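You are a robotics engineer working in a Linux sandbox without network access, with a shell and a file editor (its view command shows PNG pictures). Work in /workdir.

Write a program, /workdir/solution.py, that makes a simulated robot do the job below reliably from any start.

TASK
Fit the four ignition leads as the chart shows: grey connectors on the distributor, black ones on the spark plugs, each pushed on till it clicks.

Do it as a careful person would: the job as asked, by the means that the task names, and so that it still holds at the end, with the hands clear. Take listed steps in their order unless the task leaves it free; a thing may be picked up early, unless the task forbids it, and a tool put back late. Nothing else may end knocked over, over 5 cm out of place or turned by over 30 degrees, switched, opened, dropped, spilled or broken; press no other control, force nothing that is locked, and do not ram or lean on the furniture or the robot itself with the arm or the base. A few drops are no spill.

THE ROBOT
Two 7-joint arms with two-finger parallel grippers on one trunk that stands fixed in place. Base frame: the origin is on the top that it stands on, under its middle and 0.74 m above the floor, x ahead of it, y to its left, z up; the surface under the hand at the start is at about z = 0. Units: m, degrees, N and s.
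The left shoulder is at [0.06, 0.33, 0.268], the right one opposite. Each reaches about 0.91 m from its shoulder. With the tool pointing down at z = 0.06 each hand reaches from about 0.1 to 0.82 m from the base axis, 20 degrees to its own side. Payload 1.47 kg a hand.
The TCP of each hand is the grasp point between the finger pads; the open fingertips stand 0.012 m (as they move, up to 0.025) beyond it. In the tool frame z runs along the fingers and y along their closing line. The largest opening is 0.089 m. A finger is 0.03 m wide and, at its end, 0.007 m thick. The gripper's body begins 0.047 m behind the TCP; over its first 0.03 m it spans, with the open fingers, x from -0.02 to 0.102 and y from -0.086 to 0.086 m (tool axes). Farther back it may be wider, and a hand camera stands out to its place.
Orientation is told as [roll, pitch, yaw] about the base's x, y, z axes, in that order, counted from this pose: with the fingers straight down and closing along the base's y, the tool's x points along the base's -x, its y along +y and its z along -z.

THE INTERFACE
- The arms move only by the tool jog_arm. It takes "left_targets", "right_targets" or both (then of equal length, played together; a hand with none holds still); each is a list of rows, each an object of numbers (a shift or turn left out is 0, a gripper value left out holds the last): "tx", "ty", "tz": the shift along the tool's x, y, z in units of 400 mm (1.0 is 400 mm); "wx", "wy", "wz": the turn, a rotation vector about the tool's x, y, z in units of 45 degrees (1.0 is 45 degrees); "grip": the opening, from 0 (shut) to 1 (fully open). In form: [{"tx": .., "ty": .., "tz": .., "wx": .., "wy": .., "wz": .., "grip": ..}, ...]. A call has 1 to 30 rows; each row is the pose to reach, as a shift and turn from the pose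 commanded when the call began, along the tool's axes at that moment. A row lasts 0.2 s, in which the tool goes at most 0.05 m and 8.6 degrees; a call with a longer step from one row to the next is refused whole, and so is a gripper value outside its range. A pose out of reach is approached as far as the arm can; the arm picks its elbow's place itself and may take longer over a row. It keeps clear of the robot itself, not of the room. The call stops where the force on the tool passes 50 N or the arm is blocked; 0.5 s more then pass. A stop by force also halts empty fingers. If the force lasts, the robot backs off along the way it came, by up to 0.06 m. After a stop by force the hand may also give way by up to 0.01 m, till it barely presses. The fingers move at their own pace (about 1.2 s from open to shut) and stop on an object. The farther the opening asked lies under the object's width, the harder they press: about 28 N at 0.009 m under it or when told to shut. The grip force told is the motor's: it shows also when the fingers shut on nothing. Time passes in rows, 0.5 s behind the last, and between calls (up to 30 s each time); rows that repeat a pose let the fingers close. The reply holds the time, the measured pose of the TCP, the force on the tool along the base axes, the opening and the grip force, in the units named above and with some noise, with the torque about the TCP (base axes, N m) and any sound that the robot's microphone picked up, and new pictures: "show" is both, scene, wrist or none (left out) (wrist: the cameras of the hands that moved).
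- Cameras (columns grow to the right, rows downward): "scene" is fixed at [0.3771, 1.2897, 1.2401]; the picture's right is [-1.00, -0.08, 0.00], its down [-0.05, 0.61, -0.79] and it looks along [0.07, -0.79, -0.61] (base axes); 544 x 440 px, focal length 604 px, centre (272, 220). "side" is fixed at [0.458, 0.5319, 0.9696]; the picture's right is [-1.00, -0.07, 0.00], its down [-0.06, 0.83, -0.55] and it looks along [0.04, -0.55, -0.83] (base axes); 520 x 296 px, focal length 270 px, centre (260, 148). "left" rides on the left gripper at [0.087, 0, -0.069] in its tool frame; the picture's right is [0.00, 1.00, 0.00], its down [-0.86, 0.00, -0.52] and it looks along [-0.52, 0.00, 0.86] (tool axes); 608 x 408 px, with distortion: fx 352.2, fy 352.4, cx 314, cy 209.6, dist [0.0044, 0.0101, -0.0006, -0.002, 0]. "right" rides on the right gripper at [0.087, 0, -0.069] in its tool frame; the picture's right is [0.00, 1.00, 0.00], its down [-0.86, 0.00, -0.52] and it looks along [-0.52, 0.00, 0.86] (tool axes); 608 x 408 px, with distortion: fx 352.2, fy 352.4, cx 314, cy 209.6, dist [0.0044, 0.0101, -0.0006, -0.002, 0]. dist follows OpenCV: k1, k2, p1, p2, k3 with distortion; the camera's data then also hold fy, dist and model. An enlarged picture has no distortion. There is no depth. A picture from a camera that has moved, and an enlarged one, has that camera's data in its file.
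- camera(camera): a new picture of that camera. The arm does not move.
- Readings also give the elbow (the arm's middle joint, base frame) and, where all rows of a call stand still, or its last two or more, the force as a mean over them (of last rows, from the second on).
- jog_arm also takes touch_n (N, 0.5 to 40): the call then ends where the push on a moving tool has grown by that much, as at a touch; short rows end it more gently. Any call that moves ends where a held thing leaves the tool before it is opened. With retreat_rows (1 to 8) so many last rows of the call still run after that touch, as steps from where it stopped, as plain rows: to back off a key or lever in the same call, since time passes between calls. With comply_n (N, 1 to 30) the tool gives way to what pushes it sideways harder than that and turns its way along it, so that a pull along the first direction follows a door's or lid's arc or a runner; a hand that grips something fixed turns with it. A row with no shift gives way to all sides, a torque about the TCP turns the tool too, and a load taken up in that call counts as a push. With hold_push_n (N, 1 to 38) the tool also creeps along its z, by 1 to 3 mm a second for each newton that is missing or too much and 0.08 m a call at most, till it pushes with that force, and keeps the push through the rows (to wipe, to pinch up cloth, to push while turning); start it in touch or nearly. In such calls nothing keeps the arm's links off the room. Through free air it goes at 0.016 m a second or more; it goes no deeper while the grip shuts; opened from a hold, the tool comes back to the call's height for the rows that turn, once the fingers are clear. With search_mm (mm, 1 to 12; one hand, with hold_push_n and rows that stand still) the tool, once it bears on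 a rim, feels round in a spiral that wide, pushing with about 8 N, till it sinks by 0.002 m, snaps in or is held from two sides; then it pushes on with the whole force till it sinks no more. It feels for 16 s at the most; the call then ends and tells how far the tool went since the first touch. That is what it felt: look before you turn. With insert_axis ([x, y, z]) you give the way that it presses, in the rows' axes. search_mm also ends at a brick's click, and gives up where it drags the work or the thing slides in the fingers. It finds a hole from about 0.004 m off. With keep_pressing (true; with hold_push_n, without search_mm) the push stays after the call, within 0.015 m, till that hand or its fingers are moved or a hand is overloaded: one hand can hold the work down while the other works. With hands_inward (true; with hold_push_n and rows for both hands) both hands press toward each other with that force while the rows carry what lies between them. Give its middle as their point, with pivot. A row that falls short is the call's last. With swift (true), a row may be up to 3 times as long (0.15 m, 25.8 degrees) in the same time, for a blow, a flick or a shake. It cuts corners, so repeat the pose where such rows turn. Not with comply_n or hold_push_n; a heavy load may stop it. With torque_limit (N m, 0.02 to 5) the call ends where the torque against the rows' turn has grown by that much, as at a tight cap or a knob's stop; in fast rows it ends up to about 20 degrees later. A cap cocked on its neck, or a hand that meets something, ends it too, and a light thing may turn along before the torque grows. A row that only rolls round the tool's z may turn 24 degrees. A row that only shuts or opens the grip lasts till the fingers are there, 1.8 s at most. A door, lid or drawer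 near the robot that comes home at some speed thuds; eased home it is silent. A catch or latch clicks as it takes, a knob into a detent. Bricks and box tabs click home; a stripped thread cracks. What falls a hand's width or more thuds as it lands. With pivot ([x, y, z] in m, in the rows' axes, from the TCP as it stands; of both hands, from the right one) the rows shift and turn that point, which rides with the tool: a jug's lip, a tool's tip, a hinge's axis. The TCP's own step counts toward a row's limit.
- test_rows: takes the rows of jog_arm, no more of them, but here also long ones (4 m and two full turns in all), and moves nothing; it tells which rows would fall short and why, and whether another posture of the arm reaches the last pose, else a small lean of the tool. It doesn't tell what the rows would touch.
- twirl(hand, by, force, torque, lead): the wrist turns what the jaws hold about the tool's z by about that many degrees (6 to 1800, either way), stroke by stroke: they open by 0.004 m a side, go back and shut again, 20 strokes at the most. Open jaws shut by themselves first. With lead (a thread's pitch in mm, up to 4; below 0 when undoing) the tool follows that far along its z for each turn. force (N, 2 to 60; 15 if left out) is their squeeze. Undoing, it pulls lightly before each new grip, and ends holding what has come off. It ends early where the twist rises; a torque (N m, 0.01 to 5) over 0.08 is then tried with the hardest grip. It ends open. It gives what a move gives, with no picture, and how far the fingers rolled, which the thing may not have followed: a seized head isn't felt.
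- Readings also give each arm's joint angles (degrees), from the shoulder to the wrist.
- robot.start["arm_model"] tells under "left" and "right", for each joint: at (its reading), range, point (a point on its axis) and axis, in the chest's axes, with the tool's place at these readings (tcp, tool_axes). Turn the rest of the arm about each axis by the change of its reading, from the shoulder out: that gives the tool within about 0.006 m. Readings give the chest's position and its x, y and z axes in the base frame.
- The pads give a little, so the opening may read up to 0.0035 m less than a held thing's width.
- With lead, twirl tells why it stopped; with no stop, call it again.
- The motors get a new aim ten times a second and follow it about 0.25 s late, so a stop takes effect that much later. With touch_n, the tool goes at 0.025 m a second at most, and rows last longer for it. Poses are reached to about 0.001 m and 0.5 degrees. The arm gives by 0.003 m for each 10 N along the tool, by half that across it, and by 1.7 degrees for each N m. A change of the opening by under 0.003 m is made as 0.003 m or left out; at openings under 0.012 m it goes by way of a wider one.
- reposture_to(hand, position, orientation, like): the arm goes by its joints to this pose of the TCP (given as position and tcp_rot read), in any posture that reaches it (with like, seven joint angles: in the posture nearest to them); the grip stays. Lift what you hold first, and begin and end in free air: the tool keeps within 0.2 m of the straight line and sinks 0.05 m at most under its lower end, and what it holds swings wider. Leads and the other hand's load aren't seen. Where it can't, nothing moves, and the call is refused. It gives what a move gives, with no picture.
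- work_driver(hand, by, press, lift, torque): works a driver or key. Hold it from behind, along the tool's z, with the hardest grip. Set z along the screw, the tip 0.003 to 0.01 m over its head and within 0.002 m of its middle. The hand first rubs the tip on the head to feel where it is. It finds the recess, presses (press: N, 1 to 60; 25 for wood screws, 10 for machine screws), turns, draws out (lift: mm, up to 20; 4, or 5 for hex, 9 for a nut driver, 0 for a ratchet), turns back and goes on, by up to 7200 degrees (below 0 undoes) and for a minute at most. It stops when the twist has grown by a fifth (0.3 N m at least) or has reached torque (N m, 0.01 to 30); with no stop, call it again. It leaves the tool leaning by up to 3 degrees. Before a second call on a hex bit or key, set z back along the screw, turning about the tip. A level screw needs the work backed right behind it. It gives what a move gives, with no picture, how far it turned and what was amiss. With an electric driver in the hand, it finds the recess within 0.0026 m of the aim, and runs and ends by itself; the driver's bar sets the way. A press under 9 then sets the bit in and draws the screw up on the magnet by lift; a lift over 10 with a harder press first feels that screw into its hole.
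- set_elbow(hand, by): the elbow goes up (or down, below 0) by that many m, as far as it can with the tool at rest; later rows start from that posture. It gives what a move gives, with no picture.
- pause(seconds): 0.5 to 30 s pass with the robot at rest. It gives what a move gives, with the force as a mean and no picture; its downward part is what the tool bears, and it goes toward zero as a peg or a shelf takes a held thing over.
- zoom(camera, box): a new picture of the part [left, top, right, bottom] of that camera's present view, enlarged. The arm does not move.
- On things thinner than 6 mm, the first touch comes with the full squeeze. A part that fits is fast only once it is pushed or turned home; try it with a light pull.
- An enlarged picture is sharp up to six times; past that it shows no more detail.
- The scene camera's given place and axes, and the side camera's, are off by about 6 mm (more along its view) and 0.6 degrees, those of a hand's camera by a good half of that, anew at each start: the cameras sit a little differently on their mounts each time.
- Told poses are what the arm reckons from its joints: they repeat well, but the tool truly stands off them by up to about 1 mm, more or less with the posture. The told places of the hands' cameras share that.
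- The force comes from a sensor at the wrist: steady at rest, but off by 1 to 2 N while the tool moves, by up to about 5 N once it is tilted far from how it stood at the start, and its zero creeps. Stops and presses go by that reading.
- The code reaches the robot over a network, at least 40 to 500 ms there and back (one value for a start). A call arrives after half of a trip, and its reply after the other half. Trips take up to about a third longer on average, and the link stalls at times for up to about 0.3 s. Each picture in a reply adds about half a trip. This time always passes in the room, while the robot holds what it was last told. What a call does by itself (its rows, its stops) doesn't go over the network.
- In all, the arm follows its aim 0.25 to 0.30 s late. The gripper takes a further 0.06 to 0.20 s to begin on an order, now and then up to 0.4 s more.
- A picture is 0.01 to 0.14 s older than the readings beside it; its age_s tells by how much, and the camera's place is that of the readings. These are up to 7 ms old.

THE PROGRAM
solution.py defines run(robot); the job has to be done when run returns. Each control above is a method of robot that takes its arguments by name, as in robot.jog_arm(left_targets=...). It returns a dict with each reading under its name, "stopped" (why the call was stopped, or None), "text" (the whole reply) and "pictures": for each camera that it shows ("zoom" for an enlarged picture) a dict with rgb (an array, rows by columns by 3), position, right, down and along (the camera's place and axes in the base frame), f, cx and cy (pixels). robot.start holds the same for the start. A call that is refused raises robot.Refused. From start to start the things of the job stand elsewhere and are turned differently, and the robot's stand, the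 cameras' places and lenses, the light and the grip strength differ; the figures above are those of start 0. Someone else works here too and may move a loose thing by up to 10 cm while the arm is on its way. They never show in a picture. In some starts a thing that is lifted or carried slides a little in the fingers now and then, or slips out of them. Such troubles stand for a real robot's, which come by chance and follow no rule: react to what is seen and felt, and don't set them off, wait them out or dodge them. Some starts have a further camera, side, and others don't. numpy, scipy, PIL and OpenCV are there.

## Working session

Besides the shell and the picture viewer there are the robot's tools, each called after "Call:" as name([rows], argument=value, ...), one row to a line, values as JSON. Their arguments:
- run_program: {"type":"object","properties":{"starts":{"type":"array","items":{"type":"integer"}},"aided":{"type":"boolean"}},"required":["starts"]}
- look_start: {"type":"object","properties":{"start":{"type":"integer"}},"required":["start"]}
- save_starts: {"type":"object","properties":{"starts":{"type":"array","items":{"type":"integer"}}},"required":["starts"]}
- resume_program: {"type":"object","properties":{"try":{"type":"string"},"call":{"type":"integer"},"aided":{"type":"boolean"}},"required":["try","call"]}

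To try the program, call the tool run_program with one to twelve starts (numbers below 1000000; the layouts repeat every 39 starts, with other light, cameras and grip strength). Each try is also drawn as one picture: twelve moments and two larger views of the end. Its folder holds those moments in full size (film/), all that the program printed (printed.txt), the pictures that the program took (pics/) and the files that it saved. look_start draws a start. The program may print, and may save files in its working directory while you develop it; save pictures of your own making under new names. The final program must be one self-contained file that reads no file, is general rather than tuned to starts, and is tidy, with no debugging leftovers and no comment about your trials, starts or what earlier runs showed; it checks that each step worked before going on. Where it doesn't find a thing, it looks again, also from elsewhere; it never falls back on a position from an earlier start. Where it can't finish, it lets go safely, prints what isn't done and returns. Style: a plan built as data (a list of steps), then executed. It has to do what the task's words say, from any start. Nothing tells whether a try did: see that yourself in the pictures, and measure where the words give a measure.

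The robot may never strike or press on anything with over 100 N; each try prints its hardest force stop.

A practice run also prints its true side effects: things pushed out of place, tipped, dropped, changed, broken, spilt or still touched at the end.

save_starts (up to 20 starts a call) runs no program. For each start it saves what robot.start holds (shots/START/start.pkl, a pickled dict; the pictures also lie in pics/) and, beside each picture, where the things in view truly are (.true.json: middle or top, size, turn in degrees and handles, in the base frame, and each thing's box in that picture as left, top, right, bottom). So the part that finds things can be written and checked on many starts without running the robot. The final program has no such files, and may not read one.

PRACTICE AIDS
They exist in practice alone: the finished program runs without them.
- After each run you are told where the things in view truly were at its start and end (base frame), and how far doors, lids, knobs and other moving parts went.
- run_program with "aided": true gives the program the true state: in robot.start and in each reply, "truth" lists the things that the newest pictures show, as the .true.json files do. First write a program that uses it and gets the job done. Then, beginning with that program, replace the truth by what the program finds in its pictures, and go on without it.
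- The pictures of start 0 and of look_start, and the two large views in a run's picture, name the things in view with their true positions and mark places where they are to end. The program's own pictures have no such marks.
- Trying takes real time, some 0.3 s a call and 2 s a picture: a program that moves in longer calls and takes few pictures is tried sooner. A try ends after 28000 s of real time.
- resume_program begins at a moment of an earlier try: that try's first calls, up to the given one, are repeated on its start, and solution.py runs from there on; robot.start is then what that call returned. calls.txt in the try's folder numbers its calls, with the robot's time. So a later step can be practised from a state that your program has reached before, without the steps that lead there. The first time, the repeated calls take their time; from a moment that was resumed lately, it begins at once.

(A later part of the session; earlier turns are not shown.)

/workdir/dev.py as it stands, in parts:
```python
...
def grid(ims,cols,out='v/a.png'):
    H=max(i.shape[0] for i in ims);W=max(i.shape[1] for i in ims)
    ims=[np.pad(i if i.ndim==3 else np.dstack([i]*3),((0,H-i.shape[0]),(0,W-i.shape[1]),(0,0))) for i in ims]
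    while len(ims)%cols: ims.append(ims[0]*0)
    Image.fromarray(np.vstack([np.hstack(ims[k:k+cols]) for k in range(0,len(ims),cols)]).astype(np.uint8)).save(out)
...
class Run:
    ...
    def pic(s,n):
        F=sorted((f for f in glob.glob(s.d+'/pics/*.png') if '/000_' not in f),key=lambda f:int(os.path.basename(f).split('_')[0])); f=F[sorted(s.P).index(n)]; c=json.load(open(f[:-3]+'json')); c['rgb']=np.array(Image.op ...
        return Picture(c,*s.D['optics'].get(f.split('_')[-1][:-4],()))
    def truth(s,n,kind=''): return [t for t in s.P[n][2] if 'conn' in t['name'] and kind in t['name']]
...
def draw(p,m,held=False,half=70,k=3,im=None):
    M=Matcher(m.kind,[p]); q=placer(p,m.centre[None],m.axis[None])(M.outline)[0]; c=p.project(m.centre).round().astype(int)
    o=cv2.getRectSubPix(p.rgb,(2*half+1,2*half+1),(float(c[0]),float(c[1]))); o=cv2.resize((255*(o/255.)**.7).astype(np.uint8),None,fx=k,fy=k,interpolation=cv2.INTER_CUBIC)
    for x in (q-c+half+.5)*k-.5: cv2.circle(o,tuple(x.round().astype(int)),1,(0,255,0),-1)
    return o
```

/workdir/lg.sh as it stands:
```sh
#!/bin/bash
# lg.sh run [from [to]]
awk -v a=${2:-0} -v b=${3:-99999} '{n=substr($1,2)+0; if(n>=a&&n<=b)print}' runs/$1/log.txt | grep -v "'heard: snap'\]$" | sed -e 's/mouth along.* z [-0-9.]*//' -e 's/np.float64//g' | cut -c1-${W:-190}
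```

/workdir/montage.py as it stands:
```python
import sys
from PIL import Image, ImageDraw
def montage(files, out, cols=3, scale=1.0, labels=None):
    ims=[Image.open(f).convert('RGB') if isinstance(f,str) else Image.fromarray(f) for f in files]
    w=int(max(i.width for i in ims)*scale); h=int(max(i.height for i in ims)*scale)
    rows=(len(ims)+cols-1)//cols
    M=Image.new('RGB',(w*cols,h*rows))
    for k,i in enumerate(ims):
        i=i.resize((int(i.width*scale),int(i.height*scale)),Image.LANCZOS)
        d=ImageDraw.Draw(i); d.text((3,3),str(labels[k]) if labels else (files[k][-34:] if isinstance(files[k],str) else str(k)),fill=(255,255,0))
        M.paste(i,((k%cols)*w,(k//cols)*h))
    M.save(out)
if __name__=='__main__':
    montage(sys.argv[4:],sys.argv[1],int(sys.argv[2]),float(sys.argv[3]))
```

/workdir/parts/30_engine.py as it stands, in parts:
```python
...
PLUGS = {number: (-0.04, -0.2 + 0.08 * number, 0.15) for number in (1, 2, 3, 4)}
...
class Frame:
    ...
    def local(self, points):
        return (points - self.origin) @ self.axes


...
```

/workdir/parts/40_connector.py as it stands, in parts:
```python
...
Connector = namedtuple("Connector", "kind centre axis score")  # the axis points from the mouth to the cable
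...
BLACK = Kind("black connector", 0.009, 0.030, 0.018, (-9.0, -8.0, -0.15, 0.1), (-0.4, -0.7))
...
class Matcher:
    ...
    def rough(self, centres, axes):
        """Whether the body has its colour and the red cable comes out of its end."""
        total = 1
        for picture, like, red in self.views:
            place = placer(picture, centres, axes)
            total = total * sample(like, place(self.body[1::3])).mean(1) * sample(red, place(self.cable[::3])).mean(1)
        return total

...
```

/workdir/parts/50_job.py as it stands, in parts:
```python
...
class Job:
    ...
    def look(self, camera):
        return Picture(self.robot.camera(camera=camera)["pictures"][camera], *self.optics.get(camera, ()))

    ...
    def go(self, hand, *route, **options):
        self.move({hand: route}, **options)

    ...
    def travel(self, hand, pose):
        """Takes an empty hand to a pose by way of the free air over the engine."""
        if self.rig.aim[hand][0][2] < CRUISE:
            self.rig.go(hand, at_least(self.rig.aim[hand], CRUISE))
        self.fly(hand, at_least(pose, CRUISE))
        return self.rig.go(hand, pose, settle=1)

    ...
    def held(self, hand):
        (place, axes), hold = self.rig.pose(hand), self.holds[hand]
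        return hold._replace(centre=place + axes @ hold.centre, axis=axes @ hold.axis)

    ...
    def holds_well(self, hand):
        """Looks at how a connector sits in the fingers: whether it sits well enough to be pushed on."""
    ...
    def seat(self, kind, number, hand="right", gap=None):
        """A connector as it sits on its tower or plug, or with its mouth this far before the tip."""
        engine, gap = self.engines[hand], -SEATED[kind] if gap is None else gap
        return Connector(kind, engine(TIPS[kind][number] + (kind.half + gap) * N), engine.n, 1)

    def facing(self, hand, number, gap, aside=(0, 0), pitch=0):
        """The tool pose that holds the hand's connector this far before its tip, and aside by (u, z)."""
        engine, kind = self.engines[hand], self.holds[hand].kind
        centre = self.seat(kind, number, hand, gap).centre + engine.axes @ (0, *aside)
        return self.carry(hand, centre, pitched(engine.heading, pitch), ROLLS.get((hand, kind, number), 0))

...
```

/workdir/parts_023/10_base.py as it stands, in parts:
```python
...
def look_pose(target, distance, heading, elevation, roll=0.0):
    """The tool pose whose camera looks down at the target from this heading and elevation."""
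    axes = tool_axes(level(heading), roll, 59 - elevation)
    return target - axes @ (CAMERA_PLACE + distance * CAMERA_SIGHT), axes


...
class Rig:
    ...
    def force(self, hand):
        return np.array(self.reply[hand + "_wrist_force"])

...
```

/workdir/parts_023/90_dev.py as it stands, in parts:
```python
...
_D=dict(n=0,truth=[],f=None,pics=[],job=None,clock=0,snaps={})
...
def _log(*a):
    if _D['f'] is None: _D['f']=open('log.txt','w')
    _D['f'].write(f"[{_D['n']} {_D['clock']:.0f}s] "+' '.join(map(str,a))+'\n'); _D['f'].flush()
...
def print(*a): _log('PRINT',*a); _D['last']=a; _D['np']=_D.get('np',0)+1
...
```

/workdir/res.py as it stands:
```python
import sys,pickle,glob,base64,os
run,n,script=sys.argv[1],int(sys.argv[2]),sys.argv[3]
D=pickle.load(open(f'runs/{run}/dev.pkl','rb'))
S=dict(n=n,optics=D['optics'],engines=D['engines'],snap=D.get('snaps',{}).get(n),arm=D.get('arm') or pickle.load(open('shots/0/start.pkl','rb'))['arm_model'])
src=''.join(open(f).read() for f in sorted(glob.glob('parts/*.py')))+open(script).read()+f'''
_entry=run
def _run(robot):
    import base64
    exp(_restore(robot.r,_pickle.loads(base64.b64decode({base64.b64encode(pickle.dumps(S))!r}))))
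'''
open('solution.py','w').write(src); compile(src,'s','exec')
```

```bash
cd /workdir; for s in 39 71 88 104; do echo == $s; W=170 ./lg.sh 026_start$s | grep "PRINT\|PUSH\|sight\|laid"; done
```

```text
== 39
[122 234s] PUSH right 4 True 1.6:5,-2,-0 5.0:4,-1,1 6.6:7,-1,-1 7.9:11,-1,-3 8.8:14,0,-1 11.7:12,2,1
[152 276s] PUSH left 4 True 10.9:4,-2,-1 14.3:3,-3,-2 15.5:6,1,1 .. 23.2:18,-1,-1 23.4:20,-0,-1 23.8:23,3,2 24.0:25,-1,-1 29.0:22,-2,-0
[245 454s] PUSH right 3 True 1.7:4,-1,-0 2.2:9,-2,-2 6.6:6,-1,-0 .. 7.8:16,-0,-3 8.3:20,1,-1 8.6:22,0,-1 8.8:24,1,2 12.8:21,2,3
[278 501s] PUSH left 3 True 11.8:6,-2,-1 15.7:5,-2,-2 16.1:7,2,1 .. 24.0:22,0,0 24.2:23,1,0 24.5:26,-1,-1 24.6:28,0,0 29.8:24,1,1
[356 659s] PUSH right 2 True 4.6:6,-1,-2 8.6:4,-1,0 9.5:7,-0,-1 10.7:11,-1,-1 12.7:12,0,-1 14.4:12,2,1
[389 705s] PUSH left 2 True 10.3:4,-2,-1 14.2:3,-0,-1 14.5:6,0,0 .. 22.7:21,1,2 23.0:23,-1,0 23.4:24,0,0 23.6:25,1,0 28.2:23,-3,-1
[421 763s] PRINT grey connector on tower 1: the fingers met something on their way down
[450 809s] PRINT grey connector on tower 1: the fingers met something on their way down
[477 858s] PRINT grey connector on tower 1: the fingers met something on their way down
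[477 858s] laid down
[568 1037s] PUSH right 1 True 1.8:6,-2,-0 5.0:4,-2,1 6.7:7,-0,-1 8.1:12,0,-2 10.5:12,0,-2 12.3:13,1,1
[601 1098s] PUSH left 1 False 10.8:3,0,2 11.0:6,-1,1 11.7:8,-4,-1 .. 17.5:21,-1,-1 21.7:19,-3,-1 22.2:20,-0,1 22.5:22,3,2 22.7:23,0,0
[620 1124s] sight black connector {1: (0.68, 5.0)}
[635 1143s] PUSH right 1 True 22.1:7,-3,0 23.1:12,-2,-0 23.3:14,-1,-0 23.8:18,-0,-1 24.7:21,-0,-2 24.7:23,2,-1 25.2:26,2,-0 29.0:20,3,-0
[649 1161s] sight grey connector {1: (0.81, -0.5), 3: (0.89, 0.0), 4: (0.78, 0.5), 2: (0.81, 0.5)}
[666 1181s] sight black connector {1: (1.14, -0.5), 2: (0.6, 1.0), 3: (1.03, 1.0), 4: (1.1, 0.5)}
[669 1185s] PRINT All four leads are fitted.
== 71
[148 283s] PUSH right 4 True 3.6:6,0,-0 7.1:4,1,1 7.5:10,-0,-4 8.5:12,-1,-2 8.9:17,-2,1 9.2:18,0,-1 13.2:16,0,3
[177 335s] PUSH left 4 True 13.3:5,0,-1 14.7:7,0,-2 19.2:6,-0,-0 .. 21.4:16,-1,0 21.5:19,0,-0 22.0:22,-1,0 22.4:24,-1,-1 27.4:18,4,4
[248 498s] PUSH right 3 True 5.2:4,-0,0 7.9:5,1,-2 8.8:7,0,-1 9.8:11,-1,-0 12.7:12,-1,0 13.3:15,-0,-1
[279 554s] PUSH left 3 True 13.3:5,-0,-0 14.1:8,-2,-2 19.4:5,1,1 .. 21.5:19,0,0 21.8:22,0,-0 22.1:24,0,1 22.8:26,-0,0 27.3:21,3,2
[362 738s] PUSH right 2 True 3.0:3,0,-0 3.4:6,1,0 8.1:4,-1,1 8.4:8,2,-4 9.2:11,-0,-1 10.0:16,-1,-1 12.7:14,-0,1 13.9:15,-0,3
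[394 794s] PUSH left 2 True 13.0:4,-0,-1 14.1:7,-1,-1 14.7:9,-2,-1 .. 21.8:18,-0,-0 22.3:20,0,1 22.4:23,-2,-0 22.7:24,-1,-0 27.6:20,4,2
[548 1116s] PUSH right 1 True 4.3:5,0,0 7.5:5,1,-0 8.0:8,-1,-2 9.1:12,-1,-2 9.9:15,-0,-2 12.2:14,1,2 14.1:16,1,0
[573 1171s] PUSH left 1 None 8.2:7,-3,-0 8.9:9,-3,-1 9.2:11,1,-0 9.4:15,-0,-1 9.4:16,2,0 9.4:17,1,0 9.1:20,-0,0 9.2:22,1,0
[593 1217s] PUSH left 1 None 8.8:5,-2,-0 9.6:8,-4,-1 10.1:10,1,0 .. 10.0:19,0,-1 9.7:21,3,1 9.9:23,2,-0 10.1:26,-0,-1 10.0:27,-1,-0
[610 1253s] PUSH left 1 None 6.5:3,-2,1 8.3:3,-0,2 8.8:7,-1,0 .. 9.8:15,-2,-2 9.9:15,4,-0 10.1:18,0,-1 9.9:19,-1,-1 9.9:22,-1,-1
[626 1285s] PUSH left 1 None 8.3:6,-2,-2 9.9:8,-4,-3 10.3:10,-1,-0 10.3:11,3,1 10.6:16,-1,1 10.2:17,1,2 9.8:21,-3,0
[651 1335s] PUSH left 1 False 7.5:4,-0,0 7.5:8,-4,-0 7.5:9,-0,0 .. 20.0:20,-0,0 20.1:22,-1,1 20.0:24,-1,-0 20.0:24,4,-0 20.2:27,-0,-1
[670 1370s] sight black connector {1: (0.46, 6.0)}
[682 1390s] PUSH right 1 True 21.1:8,-1,0 21.9:13,1,-0 22.4:17,-2,-2 23.2:20,2,-2 26.5:16,-2,-0
[702 1424s] sight grey connector {1: (0.71, 0.0), 3: (0.9, 0.5), 4: (0.73, -1.0), 2: (0.63, 0.0)}
[719 1451s] sight black connector {1: (0.97, 1.0), 2: (0.58, 2.0), 3: (0.97, 0.5), 4: (0.98, 0.5)}
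[722 1457s] PRINT All four leads are fitted.
== 88
[93 193s] PUSH right 4 True 3.7:6,-1,-1 7.0:6,-1,-1 7.7:10,-0,-2 8.7:13,-0,-2 8.8:16,1,-0 9.5:19,-0,-0 13.1:14,1,4
[120 235s] PUSH left 4 True 12.9:7,-0,-0 15.5:7,1,1 19.2:6,-1,-1 .. 20.1:15,-2,-1 20.5:18,1,0 20.8:20,2,1 21.4:23,-2,-1 26.3:18,-1,2
[222 443s] PUSH right 3 True 2.5:3,-0,0 3.2:7,0,-2 7.1:5,0,0 7.5:11,-1,-2 8.3:16,-0,-2 9.0:18,0,-1 12.9:13,0,3
[252 490s] PUSH left 3 True 12.4:6,1,-0 13.9:8,-3,-2 19.3:6,0,0 .. 21.0:19,0,1 21.2:22,-1,0 21.5:24,-1,1 21.8:26,1,-1 27.0:22,-1,0
[295 571s] PRINT grey connector on tower 2: the fingers met something on their way down
[401 800s] PUSH right 2 True 2.0:5,-0,-0 3.1:10,-1,-2 6.7:10,-0,0 7.2:14,-1,-2 7.7:18,0,-2 7.9:20,0,0 8.6:23,0,0 12.5:16,1,5
[433 851s] PUSH left 2 True 12.5:6,2,-0 13.6:7,-2,-1 18.8:5,1,0 .. 21.1:20,-2,-1 21.5:22,0,1 21.8:25,-1,-1 22.0:26,0,1 27.1:22,-0,-0
[532 1063s] PUSH right 1 True 2.3:4,-0,-0 3.5:6,0,-1 6.9:7,-1,0 8.0:11,-0,-2 8.3:16,-0,-2 9.0:20,0,-3 12.1:14,1,3
[558 1117s] PUSH left 1 None 8.8:5,0,1 9.6:7,-2,0 10.0:10,2,0 .. 10.1:14,-0,-1 10.3:16,-0,-1 10.5:18,1,-0 10.3:20,2,1 10.4:22,-0,-1
[584 1168s] PUSH left 1 False 10.3:4,-0,0 10.3:7,-1,0 10.8:9,1,1 .. 20.6:19,-4,-1 20.9:20,-1,1 21.1:22,-0,0 21.2:25,3,0 21.3:25,-3,-1
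[603 1197s] sight black connector {1: None}
[603 1197s] PRINT black connector on plug 1: the black connector has come off
[607 1201s] sight grey connector {1: (0.7, 0.0)}
[622 1240s] PRINT black connector on plug 1: the grey connector slipped out of the right hand
[714 1381s] PRINT black connector on plug 1: the right hand did not get there: stopped in row 2 (right hand): the force on the tool changed by as much as was asked; the c
[716 1384s] PRINT black connector on plug 1: the lead is caught
[718 1387s] PRINT black connector on plug 1: the lead is caught
[720 1390s] PRINT black connector on plug 1: the lead is caught
[722 1394s] PRINT black connector on plug 1: the lead is caught
[724 1397s] PRINT black connector on plug 1: the lead is caught
[726 1400s] PRINT black connector on plug 1: the lead is caught
[728 1403s] PRINT black connector on plug 1: the lead is caught
[730 1406s] PRINT standing clear: the lead is caught
[730 1406s] PRINT Not done: black connector on plug 1; check the grey connectors; check the black connectors
== 104
[131 274s] PUSH right 4 True 2.2:3,-1,-0 3.1:7,-1,-1 6.8:5,0,2 .. 8.8:24,-1,0 9.5:28,-0,-0 9.8:30,0,1 12.4:28,2,2 14.4:29,1,1
[161 323s] PUSH left 4 True 10.9:3,1,0 14.1:3,-1,-1 14.8:6,2,0 .. 22.7:18,0,-0 23.2:20,-1,0 23.4:22,0,1 23.8:23,-0,-1 28.3:21,-1,-0
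[253 520s] PUSH right 3 True 5.8:4,1,0 7.9:5,0,-1 8.8:9,-1,-2 11.3:12,-1,-2 12.8:12,-1,1
[286 574s] PUSH left 3 True 10.4:3,1,-0 13.4:4,-0,-1 13.9:6,2,0 .. 22.1:21,-1,-1 22.6:23,1,1 23.1:25,1,1 23.0:27,1,1 27.8:24,-3,-2
[365 745s] PUSH right 2 True 4.7:5,-0,-0 7.8:5,0,1 8.9:10,-1,-3 9.4:13,-1,-3 10.3:16,-0,-1 13.6:12,1,3
[397 799s] PUSH left 2 False 13.9:5,0,-1 14.8:6,-1,-0 18.5:6,1,0 .. 21.9:17,-1,0 22.0:19,1,0 22.4:21,1,0 22.5:23,-1,-0 22.8:24,-2,-1
[406 814s] sight black connector {2: (0.92, 6.0)}
[420 836s] PUSH right 2 True 21.0:8,-1,-0 21.0:13,-2,-0 21.1:18,-2,-1 21.2:22,-1,-2 21.5:25,-1,-1 21.9:28,2,-0 26.5:21,3,-1
[495 992s] PUSH right 1 True 4.6:6,-1,-2 8.4:4,1,-1 9.3:8,-1,-1 10.5:12,-1,-2 12.8:12,-0,-0 14.1:12,-0,2
[521 1049s] PUSH left 1 None 8.6:5,-1,0 9.2:8,-1,-0 9.3:10,3,0 .. 9.8:14,0,-0 10.2:15,0,-0 10.1:17,-1,0 10.1:19,1,-1 10.1:21,-1,-1
[541 1091s] PUSH left 1 None 9.6:4,-1,1 10.0:6,1,-0 10.7:8,-2,-0 .. 10.6:17,2,0 10.7:19,-0,-0 10.9:21,2,0 10.6:23,0,-0 10.5:25,-2,-1
[559 1126s] PUSH left 1 None 7.1:3,-1,1 9.9:4,-1,1 10.0:7,1,2 .. 11.7:14,0,-0 11.8:15,-0,-2 11.8:17,-0,-1 11.8:19,-1,-1 11.8:22,2,-0
[577 1162s] PUSH left 1 None 7.9:6,0,-0 7.9:8,1,-0 11.1:8,-1,-2 .. 12.3:13,1,0 12.0:14,-0,2 12.0:17,0,2 11.7:19,2,1 11.4:21,-1,0
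[595 1195s] PUSH left 1 None 7.7:6,-0,0 8.7:7,-3,-1 9.9:9,-1,1 .. 12.6:12,-2,0 12.6:14,3,1 12.4:16,2,0 12.3:18,-1,-0 12.5:20,1,1
[613 1230s] PUSH left 1 None 7.8:3,-0,0 7.7:6,1,0 10.7:7,7,1 .. 12.8:14,1,0 12.6:15,1,2 12.0:16,-2,1 12.1:18,-0,1 11.9:20,-3,0
[637 1286s] PUSH left 1 None 1.4:3,1,0 1.3:6,-2,0 1.8:9,-2,1 .. 15.5:17,2,1 15.6:19,-2,0 15.6:21,-1,0 15.8:23,1,1 15.8:24,-0,0
[654 1324s] PUSH left 1 None 1.4:5,1,0 1.5:8,-1,-0 1.5:10,-0,-0 .. 1.4:16,-1,-0 1.5:17,-0,0 1.5:19,1,0 1.5:21,-0,-0 1.5:22,-0,-0
[656 1329s] PRINT black connector on plug 1: the black connector did not go on
[677 1369s] PUSH left 1 None 10.8:3,-0,-1 10.9:6,-0,-1 13.0:7,-2,-1 .. 13.5:14,-1,0 13.5:16,-4,0 13.8:18,4,2 13.8:18,-0,1 15.0:20,3,1
[701 1418s] PUSH left 1 False 11.0:3,1,-2 12.3:5,-1,-1 13.2:8,1,0 .. 14.2:23,-2,-0 14.9:23,3,0 19.7:21,-1,-0 19.9:22,-2,0 20.0:24,2,-1
[720 1448s] sight black connector {1: (0.68, 5.5)}
[735 1472s] PUSH right 1 True 21.7:5,-1,0 22.7:10,-2,0 23.4:13,-1,0 23.7:18,-2,-1 24.1:20,-1,-2 24.2:23,1,-1 25.0:26,1,-1 29.2:19,4,0
[755 1502s] sight grey connector {1: (0.57, -1.0), 3: (0.94, 0.5), 4: (0.82, -1.0), 2: (0.63, -0.5)}
[762 1512s] sight black connector {1: (1.08, 0.5), 2: (0.72, 1.5), 3: (1.03, 1.5), 4: (1.07, 0.0)}
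[765 1516s] PRINT All four leads are fitted.
```

View /workdir/runs/026_start88/film.png

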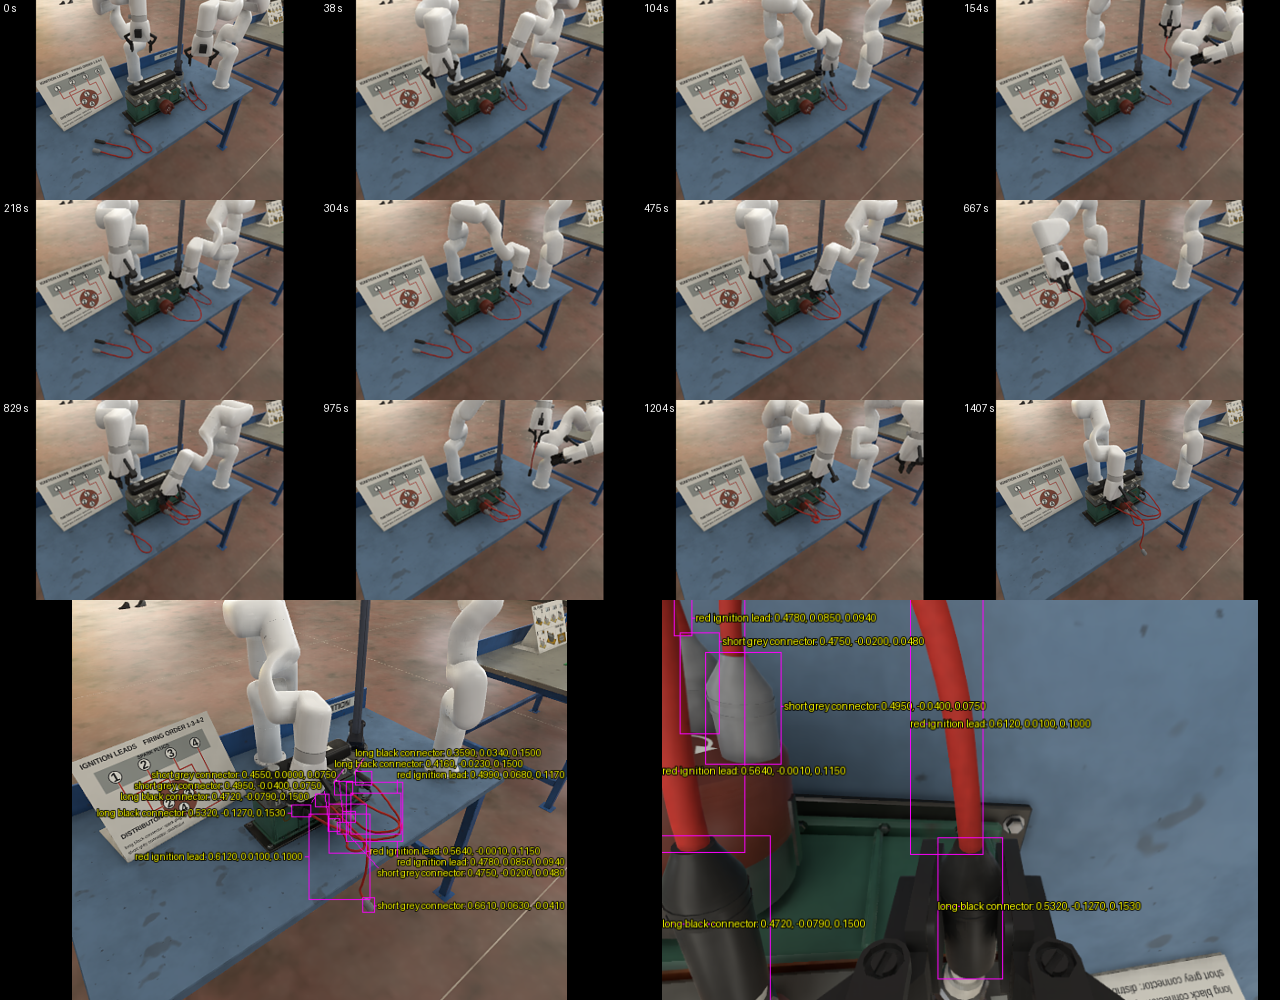

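```bash
cd /workdir && cat t20.py; for s in 39 71 88 104; do python t20.py 026_start$s left | cut -c1-200; done
```

```text
from dev import *
import re
for d in sorted(glob.glob('runs/'+sys.argv[1])):
    R=Run(os.path.basename(d)); L=open(d+'/log.txt').read().split('\n'); E=R.E['right']
    h0=round(E.heading/45)*45; o=turn(UP,h0).T@E.origin; T=Frame(*(turn(UP,h0)@np.array([round((o[0]-.0145)/.05)*.05+.0145,round(o[1]/.05)*.05,0])),h0)
    for i,l in enumerate(L):
        if 'PUSH' not in l or 'inhand' not in L[i-1]+L[i-2]: continue
        k=L[i-1] if 'inhand' in L[i-1] else L[i-2]
        n=int(k[1:].split()[0]); h,num=l.split()[3:5]; num=int(num); K=KINDS[h]
        if len(sys.argv)>2 and h!=sys.argv[2]: continue
        pl,ax=R.pose(n,h); t=min(R.truth(n,K.name),key=lambda t:np.linalg.norm(t['centre']-pl)); a=taxis(t); a*=np.sign(a@ax[:,0])
        m=T.local(np.array(t['centre'])-K.half*a)-TIPS[K][num]; al=a@T.axes
        print(d[-7:],n,h,num,'mouth',(m*1000).round(1),'yaw,pitch',np.degrees(al[1:]).round(1),'y',round(float((ax.T@(t['centre']-pl))[1]*1000),1),l.split()[5],l.split()[-1])
start39 132 left 4 mouth [15.8  2.1  0.5] yaw,pitch [-0.  1.] y 1.3 True 29.0:22,-2,-0
start39 255 left 3 mouth [16.5  2.2  1.5] yaw,pitch [-0.  1.] y 1.7 True 29.8:24,1,1
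start39 366 left 2 mouth [15.1  1.6  0. ] yaw,pitch [-0.  0.] y 1.4 True 28.2:23,-3,-1
start39 578 left 1 mouth [17.2  3.1  0.5] yaw,pitch [-0.  1.] y 1.5 False 22.7:23,0,0
start71 158 left 4 mouth [14.5 -1.   0. ] yaw,pitch [0. 0.] y -0.8 True 27.4:18,4,4
start71 258 left 3 mouth [14.5  0.   0. ] yaw,pitch [0. 0.] y -1.1 True 27.3:21,3,2
start71 372 left 2 mouth [14.5 -0.5  0.5] yaw,pitch [1. 1.] y -1.0 True 27.6:20,4,2
start71 558 left 1 mouth [14.5  0.   1. ] yaw,pitch [0. 0.] y -0.2 None 9.2:22,1,0
start71 575 left 1 mouth [14.5  1.   1. ] yaw,pitch [0. 2.] y -0.4 None 10.0:27,-1,-0
start71 595 left 1 mouth [14.5  0.  -0. ] yaw,pitch [0. 2.] y -0.2 None 9.9:22,-1,-1
start71 612 left 1 mouth [14.5  0.   1. ] yaw,pitch [0. 2.] y 0.1 None 9.8:21,-3,0
start71 628 left 1 mouth [14.5  0.   1.5] yaw,pitch [0. 1.] y 0.1 False 20.2:27,-0,-1
start88 103 left 4 mouth [13.  -1.2  1. ] yaw,pitch [-0.  0.] y -1.8 True 26.3:18,-1,2
start88 232 left 3 mouth [14.4 -0.4  1. ] yaw,pitch [-0.  0.] y -2.1 True 27.0:22,-1,0
start88 411 left 2 mouth [14.4 -1.   1. ] yaw,pitch [-0.  0.] y -1.4 True 27.1:22,-0,-0
start88 542 left 1 mouth [15.1  0.5  1.5] yaw,pitch [-0.  1.] y -1.1 None 10.4:22,-0,-1
start88 560 left 1 mouth [15.1  1.  -0. ] yaw,pitch [-1.  2.] y -1.9 False 21.3:25,-3,-1
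tart104 141 left 4 mouth [15.8 -0.2 -0. ] yaw,pitch [-0.  2.] y -1.8 True 28.3:21,-1,-0
tart104 263 left 3 mouth [14.4 -0.8  2. ] yaw,pitch [-0.  0.] y -1.2 True 27.8:24,-3,-2
tart104 375 left 2 mouth [15.1 -1.3  1. ] yaw,pitch [1. 0.] y -1.0 False 22.8:24,-2,-1
tart104 505 left 1 mouth [15.1 -0.5  1.5] yaw,pitch [1. 1.] y -1.5 None 10.1:21,-1,-1
tart104 523 left 1 mouth [15.1 -0.5  1.5] yaw,pitch [1. 1.] y -1.3 None 10.5:25,-2,-1
tart104 543 left 1 mouth [15.1 -0.5  1. ] yaw,pitch [1. 2.] y -1.1 None 11.8:22,2,-0
tart104 561 left 1 mouth [15.1  0.1  1.5] yaw,pitch [-0.  1.] y -0.7 None 11.4:21,-1,0
tart104 579 left 1 mouth [14.4  0.3 -0. ] yaw,pitch [1. 2.] y -1.6 None 12.5:20,1,1
tart104 597 left 1 mouth [14.4  0.3  1.5] yaw,pitch [1. 1.] y -1.3 None 11.9:20,-3,0
tart104 615 left 1 mouth [15.1 -0.5  1. ] yaw,pitch [1. 2.] y -0.5 None 15.8:24,-0,0
tart104 639 left 1 mouth [15.1 -0.5  1. ] yaw,pitch [1. 2.] y -1.0 None 1.5:22,-0,-0
tart104 660 left 1 mouth [15.1 -0.5  1.5] yaw,pitch [1. 1.] y -1.1 None 15.0:20,3,1
tart104 679 left 1 mouth [14.4  0.3  2. ] yaw,pitch [1. 2.] y -1.2 False 20.0:24,2,-1
```

```bash
cd /workdir && cat > t25.py <<'EOF'
from dev import *
ims=[]
for run,a,b in (('026_start88',584,603),('026_start71',651,670)):
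    R=Run(run); E=R.E['right']
    for k in [k for k in sorted(R.P) if a<k<=b]:
        p=R.pic(k); c=E(np.array(PLUGS[1])+.009*N); m=Connector(BLACK,c,E.n,1)
        ims.append(draw(p,m,half=75,k=2)); t=min(R.truth(k,'black'),key=lambda t:np.linalg.norm(t['centre']-c))
    print(run,E.local(np.array(t['centre'])),t['yaw']-90-E.heading,t['tilt'])
grid(ims,6)
EOF
python t25.py
```

```text
026_start88 [-0.032 -0.116  0.151] 5.628036635676281 87
026_start71 [-0.03  -0.116  0.151] 6.042857723226082 87
```

View /workdir/v/a.png

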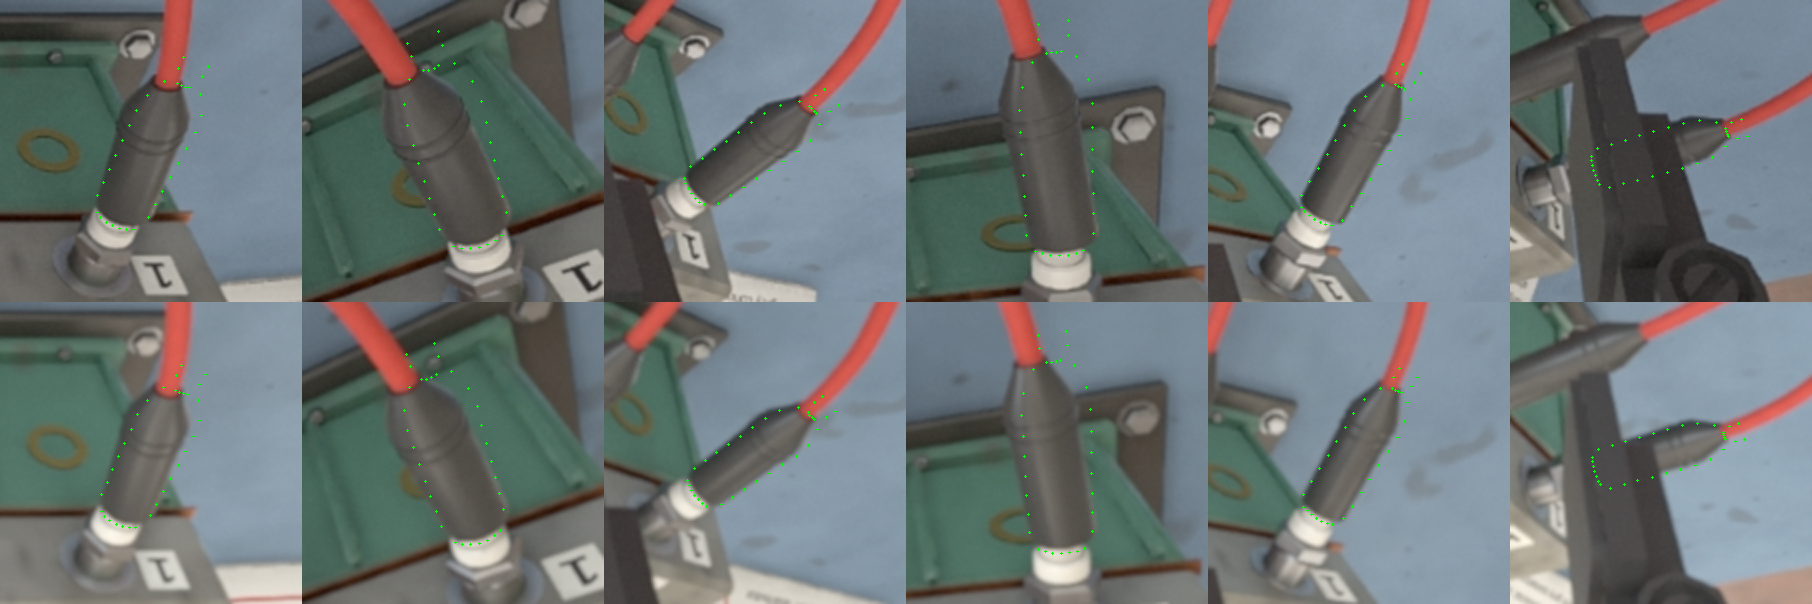

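```bash
cd /workdir && W=200 ./lg.sh 026_start104 495 524; cat > x6.py <<'EOF'
def exp(j):
    h='left'; num=1; E=j.engines[h]; tip=j.seat(BLACK,num,h,0).centre
    j.go(h,j.facing(h,num,.014),step=.01,settle=1); j.holds_well(h)
    j.travel('right',look_pose(j.rough(-.035,-.12,.15),.2,j.rough.heading-75,25))
    def state(tag,f0,t0,pic=False):
        f=(j.rig.force(h)-f0)@E.axes; t=(np.array(j.rig.reply[h+'_wrist_torque'])-t0)@E.axes; H=j.held(h); m=(H.centre-tip)@E.axes*1000
        s=f"{tag} c {m.round(1)} ax {np.degrees(H.axis@E.axes)[1:].round(1)} f {f.round(1)} t {t.round(2)}"
        if pic:
            j.look('right'); T=min([t for t in _D['truth'] if 'black conn' in t['name']],key=lambda t:np.linalg.norm(t['centre']-H.centre))
            s+=f" TRUE {((T['centre']-tip)@E.axes*1000).round(1)} yaw {T['yaw']-90-E.heading:.0f} tilt {T['tilt']}"
        _log(s); return f
    j.go(h,j.facing(h,num,.005),step=.01,settle=3); f0=j.rig.force(h); t0=np.array(j.rig.reply[h+'_wrist_torque'])
    state('start',f0,t0,True)
    for d in np.arange(0,.03,.002):
        j.rig.go(h,j.facing(h,num,-d),settle=2); f=state(f'cmd {d*1000:.0f}',f0,t0,d>.005 and round(d*1000)%4==0)
        if f[0]>14: break
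    state('jam',f0,t0,True)
    for way in ((1,0),(-1,0),(0,1),(0,-1)):
        j.rig.go(h,j.facing(h,num,-.005),step=.004,settle=2)
        for a in (.002,.003,.004,.005,.006):
            j.rig.go(h,j.facing(h,num,-.005,a*np.array(way)),settle=2); f=state(f'side {way} {a*1000:.0f}',f0,t0)
            if np.linalg.norm(f[1:])>4: break
    j.rig.go(h,j.facing(h,num,-.005),j.facing(h,num,.014),step=.004,settle=2); j.holds_well(h)
EOF
python res.py 026_start104 503 x6.py
```

```text
[495 992s] PUSH right 1 True 4.6:6,-1,-2 8.4:4,1,-1 9.3:8,-1,-1 10.5:12,-1,-2 12.8:12,-0,-0 14.1:12,-0,2
[497 997s] let go right
[502 1006s] inhand True left hold [-3.304 -0.     8.483] pitch 6.3 w 0.0164 black connector 0.32 at [0.06 0.18 0.22] err 1.5mm 1.2deg 
[505 1013s] inhand True left hold [-2.856 -0.     9.025] pitch 6.0 w 0.0183 black connector 0.62 at [ 0.003 -0.121  0.15 ] err 2.2mm 1.3deg 
[521 1049s] PUSH left 1 None 8.6:5,-1,0 9.2:8,-1,-0 9.3:10,3,0 .. 9.8:14,0,-0 10.2:15,0,-0 10.1:17,-1,0 10.1:19,1,-1 10.1:21,-1,-1
[523 1051s] inhand True left hold [-2.924  0.     8.943] pitch 6.5 w 0.0183 black connector 0.63 at [ 0.003 -0.12   0.151] err 1.6mm 0.9deg 
```

Call:
resume_program(try="026_start104", call=503, aided=true)

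```text
start 104: the program ran to its end; ended at 1074 s after 39 calls; force stops 0; side effects: ign lead plug is still touched; picture: runs/027_start104/film.png
truly, at the start (base frame, m): red ignition lead middle [0.674, -0.414, 0.009]; short grey connector middle [0.611, -0.493, 0.01], turned 132.0 degrees; long black connector middle [0.566, -0.458, 0.009], turned 131.0 degrees; red ignition lead middle [0.694, -0.305, 0.005]; short grey connector middle [0.675, -0.407, 0.01], turned 154.0 degrees; long black connector middle [0.62, -0.391, 0.009], turned 154.0 degrees; red ignition lead middle [0.222, 0.035, 0.022]; short grey connector middle [0.171, -0.048, 0.015], turned -7.0 degrees; long black connector middle [0.146, -0.043, 0.01], turned -52.0 degrees; red ignition lead middle [0.272, 0.113, 0.025]; short grey connector middle [0.181, 0.079, 0.016], turned 17.0 degrees; long black connector middle [0.163, 0.095, 0.009], turned -164.0 degrees
truly, at the end (base frame, m): red ignition lead middle [0.635, -0.068, 0.114]; short grey connector middle [0.566, -0.111, 0.075], turned 135.0 degrees; long black connector middle [0.542, -0.149, 0.15], turned 138.0 degrees; red ignition lead middle [0.652, -0.068, 0.122]; short grey connector middle [0.545, -0.091, 0.103], turned 134.0 degrees; long black connector middle [0.625, -0.18, 0.153], turned 127.0 degrees; red ignition lead middle [0.551, 0.011, 0.097]; short grey connector middle [0.545, -0.091, 0.047], turned 134.0 degrees; long black connector middle [0.43, -0.037, 0.151], turned 135.0 degrees; red ignition lead middle [0.574, -0.007, 0.119]; short grey connector middle [0.526, -0.071, 0.076], turned 133.0 degrees; long black connector middle [0.486, -0.093, 0.15], turned 135.0 degrees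; wiring chart middle [0.453, -0.597, 0.133], turned 131.0 degrees
None -1
```

```bash
cd /workdir && d=$(ls runs | tail -1); echo $d; W=220 ./lg.sh $d; python montage.py v/a.png 3 0.8 $(ls runs/$d/pics/*right.png | tail -6)
```

```text
027_start104
[505 1027s] inhand True left hold [-2.905 -0.     8.965] pitch 2.3 w 0.0175 black connector 0.39 at [-0.016 -0.126  0.133] err 5.7mm 14.2deg 
[506 1027s] REFUSED reposture_to it found no way there; nothing moved
[507 1030s]     jog_arm None ['right hand out of reach, approached as far as the arm can: row 5 (row 5: the arm is stretched; short by 0.008 m and 9.0 degrees)'] [3.7, 49.6, -1.5, 26.2, 2.8, 115.2, -19.1] [21.9, 46.6, 25
[508 1031s]     jog_arm None ['right hand out of reach, approached as far as the arm can: row 1 (row 1: the arm is stretched; short by 0.008 m and 5.0 degrees)'] [3.9, 53.5, -1.7, 19.6, 3.0, 118.4, -17.3] [21.9, 46.6, 25
[510 1033s] start c [ -3.7  -6.3 -15.7] ax [-0.3 -5.3] f [0. 0. 0.] t [0. 0. 0.] TRUE [ -7.1  -3.8 -12.3] yaw -12 tilt 108
[511 1034s] cmd 0 c [ -4.3  -6.4 -15.7] ax [-0.3 -5.1] f [ 4.  -0.6 -1.1] t [ 0.04 -0.02 -0.15]
[512 1036s] cmd 2 c [ -4.4  -6.4 -15.8] ax [-0.5 -5. ] f [ 5.  -2.3 -1.4] t [ 0.06 -0.04 -0.31]
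[513 1037s] cmd 4 c [ -4.8  -6.4 -15.6] ax [-0.6 -5. ] f [ 6.5 -2.1 -1.7] t [ 0.04 -0.05 -0.43]
[514 1039s] cmd 6 c [ -5.6  -6.4 -15.3] ax [-0.8 -4.9] f [ 8.8 -1.9 -2. ] t [ 0.03 -0.04 -0.59]
[515 1041s]     jog_arm stopped in row 3 (left hand): the arm was blocked (hand on something outside); the commanded pose is now the measured one []
[516 1041s] cmd 8 c [ -6.4  -6.6 -14.5] ax [-1.  -4.9] f [-15.9   2.6 -17.3] t [-0.14 -0.67  0.83] TRUE [ -9.2  -4.5 -11.3] yaw -13 tilt 108
[517 1043s] cmd 10 c [-1.3 -3.2 -7.3] ax [-0.2  0.6] f [ -8.8 -14.1 -27.7] t [-0.4  -0.87  0.51]
[519 1044s] cmd 12 c [-1.3 -3.  -7.3] ax [-0.2  0.7] f [ -6.5 -13.8 -27.8] t [-0.37 -0.9   0.39] TRUE [-5.  -0.3 -4.3] yaw -11 tilt 102
[520 1046s] cmd 14 c [-1.4 -3.  -7.3] ax [-0.3  0.8] f [ -5.3 -14.1 -27.9] t [-0.38 -0.91  0.29]
[522 1047s] cmd 16 c [-1.6 -3.  -7.3] ax [-0.4  0.9] f [ -3.5 -12.1 -27.6] t [-0.47 -0.88  0.18] TRUE [-5.7 -1.  -4.3] yaw -11 tilt 101
[523 1049s] cmd 18 c [-1.8 -2.9 -7.3] ax [-0.5  1. ] f [ -1.5 -14.4 -28.2] t [-0.48 -0.89  0.03]
[525 1051s] cmd 20 c [-1.9 -2.8 -7.2] ax [-0.5  1. ] f [ -0.2 -13.1 -26.7] t [-0.26 -0.91 -0.05] TRUE [-5.7 -1.  -4.3] yaw -11 tilt 101
[526 1053s] cmd 22 c [-1.9 -2.8 -7.1] ax [-0.5  1. ] f [  1.  -12.9 -26.7] t [-0.27 -0.92  0.03]
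[528 1054s] cmd 24 c [-2.  -2.9 -7. ] ax [-0.5  1.1] f [  3.6 -12.4 -26.7] t [-0.28 -0.9  -0.17] TRUE [-5.7 -1.  -4.3] yaw -11 tilt 101
[529 1056s] cmd 26 c [-1.9 -2.9 -7. ] ax [-0.4  1.2] f [  4.7 -12.1 -26.6] t [-0.29 -0.93 -0.18]
[531 1057s] cmd 28 c [-1.9 -2.9 -6.9] ax [-0.4  1.2] f [  6.6 -14.2 -26.9] t [-0.28 -0.93 -0.24] TRUE [-5.7 -1.  -3.3] yaw -11 tilt 101
[532 1057s] jam c [-1.9 -2.9 -6.9] ax [-0.4  1.2] f [  6.6 -14.2 -26.9] t [-0.28 -0.93 -0.24] TRUE [-5.7 -1.  -3.3] yaw -11 tilt 101
[534 1062s] side (1, 0) 2 c [-1.3 -2.8 -7.2] ax [0.1 0.6] f [-13.3 -16.7 -28.5] t [-0.33 -0.95  0.84]
[536 1065s] side (-1, 0) 2 c [-1.4 -2.8 -7.2] ax [0.1 0.4] f [-13.2  -5.1 -24.9] t [-0.26 -0.88  0.8 ]
[538 1068s] side (0, 1) 2 c [-1.2 -2.6 -7.2] ax [0.1 0.6] f [-13.1 -10.2 -27.9] t [-0.26 -0.97  0.87]
[540 1071s] side (0, -1) 2 c [-1.2 -2.5 -7.3] ax [0.1 0.5] f [-13.   -8.7 -24.8] t [-0.06 -0.92  0.83]
[542 1073s] inhand True left hold [-3.484  0.     8.276] pitch 2.3 w 0.0175 black connector 0.50 at [ 0.003 -0.12   0.149] err 4.8mm 12.9deg 
```

```bash
cd /workdir && sed -i "s/    h='left'; num=1; E=j.engines\[h\]; tip=j.seat(BLACK,num,h,0).centre/&\n    _log('aim-pose',(j.rig.aim[h][0]-j.rig.pose(h)[0])*1000,turn_between(j.rig.aim[h][1],j.rig.pose(h)[1])); j.rig.aim={k:j.rig.pose(k) for k in OTHER}/; s/j.rough.heading-75,25))/j.rough.heading-100,50))/" x6.py && python res.py 026_start104 503 x6.py
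```

```text
(no output)
```

Call:
resume_program(try="026_start104", call=503, aided=true)

```text
start 104: the program ran to its end; ended at 1088 s after 46 calls; force stops 0; side effects: ign lead plug is still touched; picture: runs/028_start104/film.png
truly, at the start (base frame, m): red ignition lead middle [0.674, -0.414, 0.009]; short grey connector middle [0.611, -0.493, 0.01], turned 132.0 degrees; long black connector middle [0.566, -0.458, 0.009], turned 131.0 degrees; red ignition lead middle [0.694, -0.305, 0.005]; short grey connector middle [0.675, -0.407, 0.01], turned 154.0 degrees; long black connector middle [0.62, -0.391, 0.009], turned 154.0 degrees; red ignition lead middle [0.222, 0.035, 0.022]; short grey connector middle [0.171, -0.048, 0.015], turned -7.0 degrees; long black connector middle [0.146, -0.043, 0.01], turned -52.0 degrees; red ignition lead middle [0.272, 0.113, 0.025]; short grey connector middle [0.181, 0.079, 0.016], turned 17.0 degrees; long black connector middle [0.163, 0.095, 0.009], turned -164.0 degrees
truly, at the end (base frame, m): red ignition lead middle [0.635, -0.067, 0.115]; short grey connector middle [0.566, -0.111, 0.075], turned 134.0 degrees; long black connector middle [0.543, -0.15, 0.149], turned 135.0 degrees; red ignition lead middle [0.649, -0.066, 0.126]; short grey connector middle [0.546, -0.091, 0.103], turned 134.0 degrees; long black connector middle [0.627, -0.18, 0.15], turned 135.0 degrees; red ignition lead middle [0.551, 0.011, 0.097]; long black connector middle [0.43, -0.037, 0.151], turned 135.0 degrees; red ignition lead middle [0.574, -0.007, 0.119]; short grey connector middle [0.526, -0.071, 0.076], turned 133.0 degrees; long black connector middle [0.486, -0.093, 0.15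], turned 135.0 degrees; wiring chart middle [0.453, -0.597, 0.133], turned 131.0 degrees
None -1
```

```bash
cd /workdir && d=$(ls runs | tail -1); echo $d; W=220 ./lg.sh $d; python montage.py v/a.png 3 0.8 $(ls runs/$d/pics/*right.png | tail -3)
```

```text
028_start104
[503 0s] aim-pose [16.048 15.598 39.492] [-3.444  3.508  0.089]
[505 1026s] inhand True left hold [-4.899 -0.     6.558] pitch 6.3 w 0.0183 black connector 0.50 at [ 0.001 -0.12   0.151] err 2.4mm 0.2deg 
[509 1033s] start c [ 4.7  0.7 -0.5] ax [0.1 0.1] f [0. 0. 0.] t [0. 0. 0.] TRUE [ 2.8  0.4 -0.3] yaw -0 tilt 90
[510 1035s] cmd 0 c [ 0.1  0.2 -0.3] ax [0.1 0.1] f [0.1 0.2 0.2] t [0.   0.   0.02]
[511 1036s] cmd 2 c [-2.1 -0.3 -0.6] ax [0.1 0.1] f [-0.1  0.2  0. ] t [-0.02 -0.02  0.01]
[512 1038s] cmd 4 c [-4.   0.2 -0.2] ax [-0.   0.1] f [ 0.6 -0.1  0.4] t [ 0.04 -0.02 -0.02]
[513 1039s] cmd 6 c [-6.   0.1  0.3] ax [-0.2  0.1] f [ 2.3 -0.7  1.2] t [ 0.08 -0.02 -0.14]
[515 1041s] cmd 8 c [-6.5  0.1  0.5] ax [-0.1  0.2] f [ 3.6 -0.5  0.7] t [ 0.07 -0.01 -0.17] TRUE [-8.5  0.5  0.7] yaw -0 tilt 89
[516 1043s] cmd 10 c [-6.6  0.2  0.7] ax [-0.2  0.3] f [ 4.9 -0.2  1.6] t [ 0.12 -0.04 -0.27]
[518 1044s] cmd 12 c [-6.8  0.4  0.8] ax [-0.1  0.4] f [ 6.  -0.2  0.9] t [ 0.12 -0.06 -0.29] TRUE [-9.2 -0.2  0.7] yaw -0 tilt 89
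[519 1046s] cmd 14 c [-7.1  0.5  0.6] ax [-0.3  0.4] f [7.4 0.2 1.7] t [ 0.17 -0.06 -0.42]
[521 1047s] cmd 16 c [-7.4  0.7  0.6] ax [-0.3  0.4] f [9.3 2.5 2.2] t [ 0.2  -0.07 -0.49] TRUE [-9.9  0.5  0.7] yaw -0 tilt 89
[522 1049s] cmd 18 c [-7.8  0.9  0.7] ax [-0.4  0.5] f [10.7  2.9  2.4] t [ 0.22 -0.06 -0.62]
[524 1051s] cmd 20 c [-10.3   0.8   0.8] ax [-0.6  0.6] f [10.9  0.8  2.4] t [ 0.35 -0.11 -0.65] TRUE [-12.    1.2   0.7] yaw -0 tilt 89
[525 1053s] cmd 22 c [-10.5   0.8   0.8] ax [-0.6  0.6] f [12.2  2.5  2.5] t [ 0.34 -0.07 -0.71]
[527 1054s] cmd 24 c [-10.6   0.8   0.8] ax [-0.5  0.7] f [14.1  0.3  2.2] t [ 0.39 -0.08 -0.75] TRUE [-12.7   0.5   0.7] yaw -0 tilt 89
[528 1054s] jam c [-10.6   0.8   0.8] ax [-0.5  0.7] f [14.1  0.3  2.2] t [ 0.39 -0.08 -0.75] TRUE [-12.7   0.5   0.7] yaw -0 tilt 89
[530 1058s] side (1, 0) 2 c [-5.3  2.2  0.6] ax [0.1 0.1] f [0.1 0.1 0.1] t [-0.01 -0.01  0.01]
[531 1060s] side (1, 0) 3 c [-5.3  3.6  0.5] ax [0.1 0.1] f [ 0.1 -0.2  0.4] t [ 0.06 -0.01  0.  ]
[532 1061s] side (1, 0) 4 c [-5.2  3.5  0.5] ax [0.1 0.1] f [-0.1 -0.2  0.6] t [ 0.04 -0.02  0.02]
[533 1063s] side (1, 0) 5 c [-4.9  4.5  0.9] ax [0.2 0.1] f [ 0.5 -2.3  0.9] t [ 0.02 -0.02  0.09]
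[534 1064s] side (1, 0) 6 c [-4.8  5.   0.9] ax [0.2 0.1] f [ 1.  -3.4  1.7] t [ 0.05 -0.02  0.09]
[536 1067s] side (-1, 0) 2 c [-5.2 -1.1 -0.1] ax [-0.   0.1] f [0.4 2.  0.3] t [ 0.01 -0.02 -0.06]
[537 1069s] side (-1, 0) 3 c [-4.9 -1.8 -0.6] ax [-0.1 -0. ] f [1.2 4.3 1.1] t [ 0.01  0.03 -0.14]
[539 1072s] side (0, 1) 2 c [-5.2  0.7  2.4] ax [0.1 0.1] f [-0.1  0.2 -0.1] t [-0.02 -0.04  0.01]
[540 1073s] side (0, 1) 3 c [-5.2  0.5  2.4] ax [-0.   0.2] f [ 1.1  1.5 -1.3] t [ 0.03 -0.07 -0.06]
[541 1074s] side (0, 1) 4 c [-4.9  0.6  3.2] ax [-0.   0.3] f [ 1.3  2.  -2.3] t [ 0.01 -0.09 -0.08]
[542 1076s] side (0, 1) 5 c [-4.8  0.4  3.6] ax [-0.   0.3] f [ 1.3  1.4 -3.2] t [ 0.03 -0.13 -0.04]
[543 1077s] side (0, 1) 6 c [-4.9  0.6  3.9] ax [-0.   0.4] f [ 1.5  1.8 -4.7] t [ 0.01 -0.16 -0.06]
[545 1081s] side (0, -1) 2 c [-5.8  0.5 -1.3] ax [0.1 0.1] f [0.1 0.5 3. ] t [ 0.2   0.01 -0.01]
[546 1082s] side (0, -1) 3 c [-5.2  0.4 -1.9] ax [0.1 0.1] f [ 0.4 -1.6  2.9] t [ 0.23  0.02 -0.03]
[547 1084s] side (0, -1) 4 c [-5.1  0.3 -2.1] ax [-0. -0.] f [0.9 2.  4.8] t [ 0.21  0.08 -0.06]
[549 1087s] inhand True left hold [-4.651  0.     6.872] pitch 6.3 w 0.0183 black connector 0.50 at [ 0.003 -0.12   0.15 ] err 2.4mm 0.2deg 
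```

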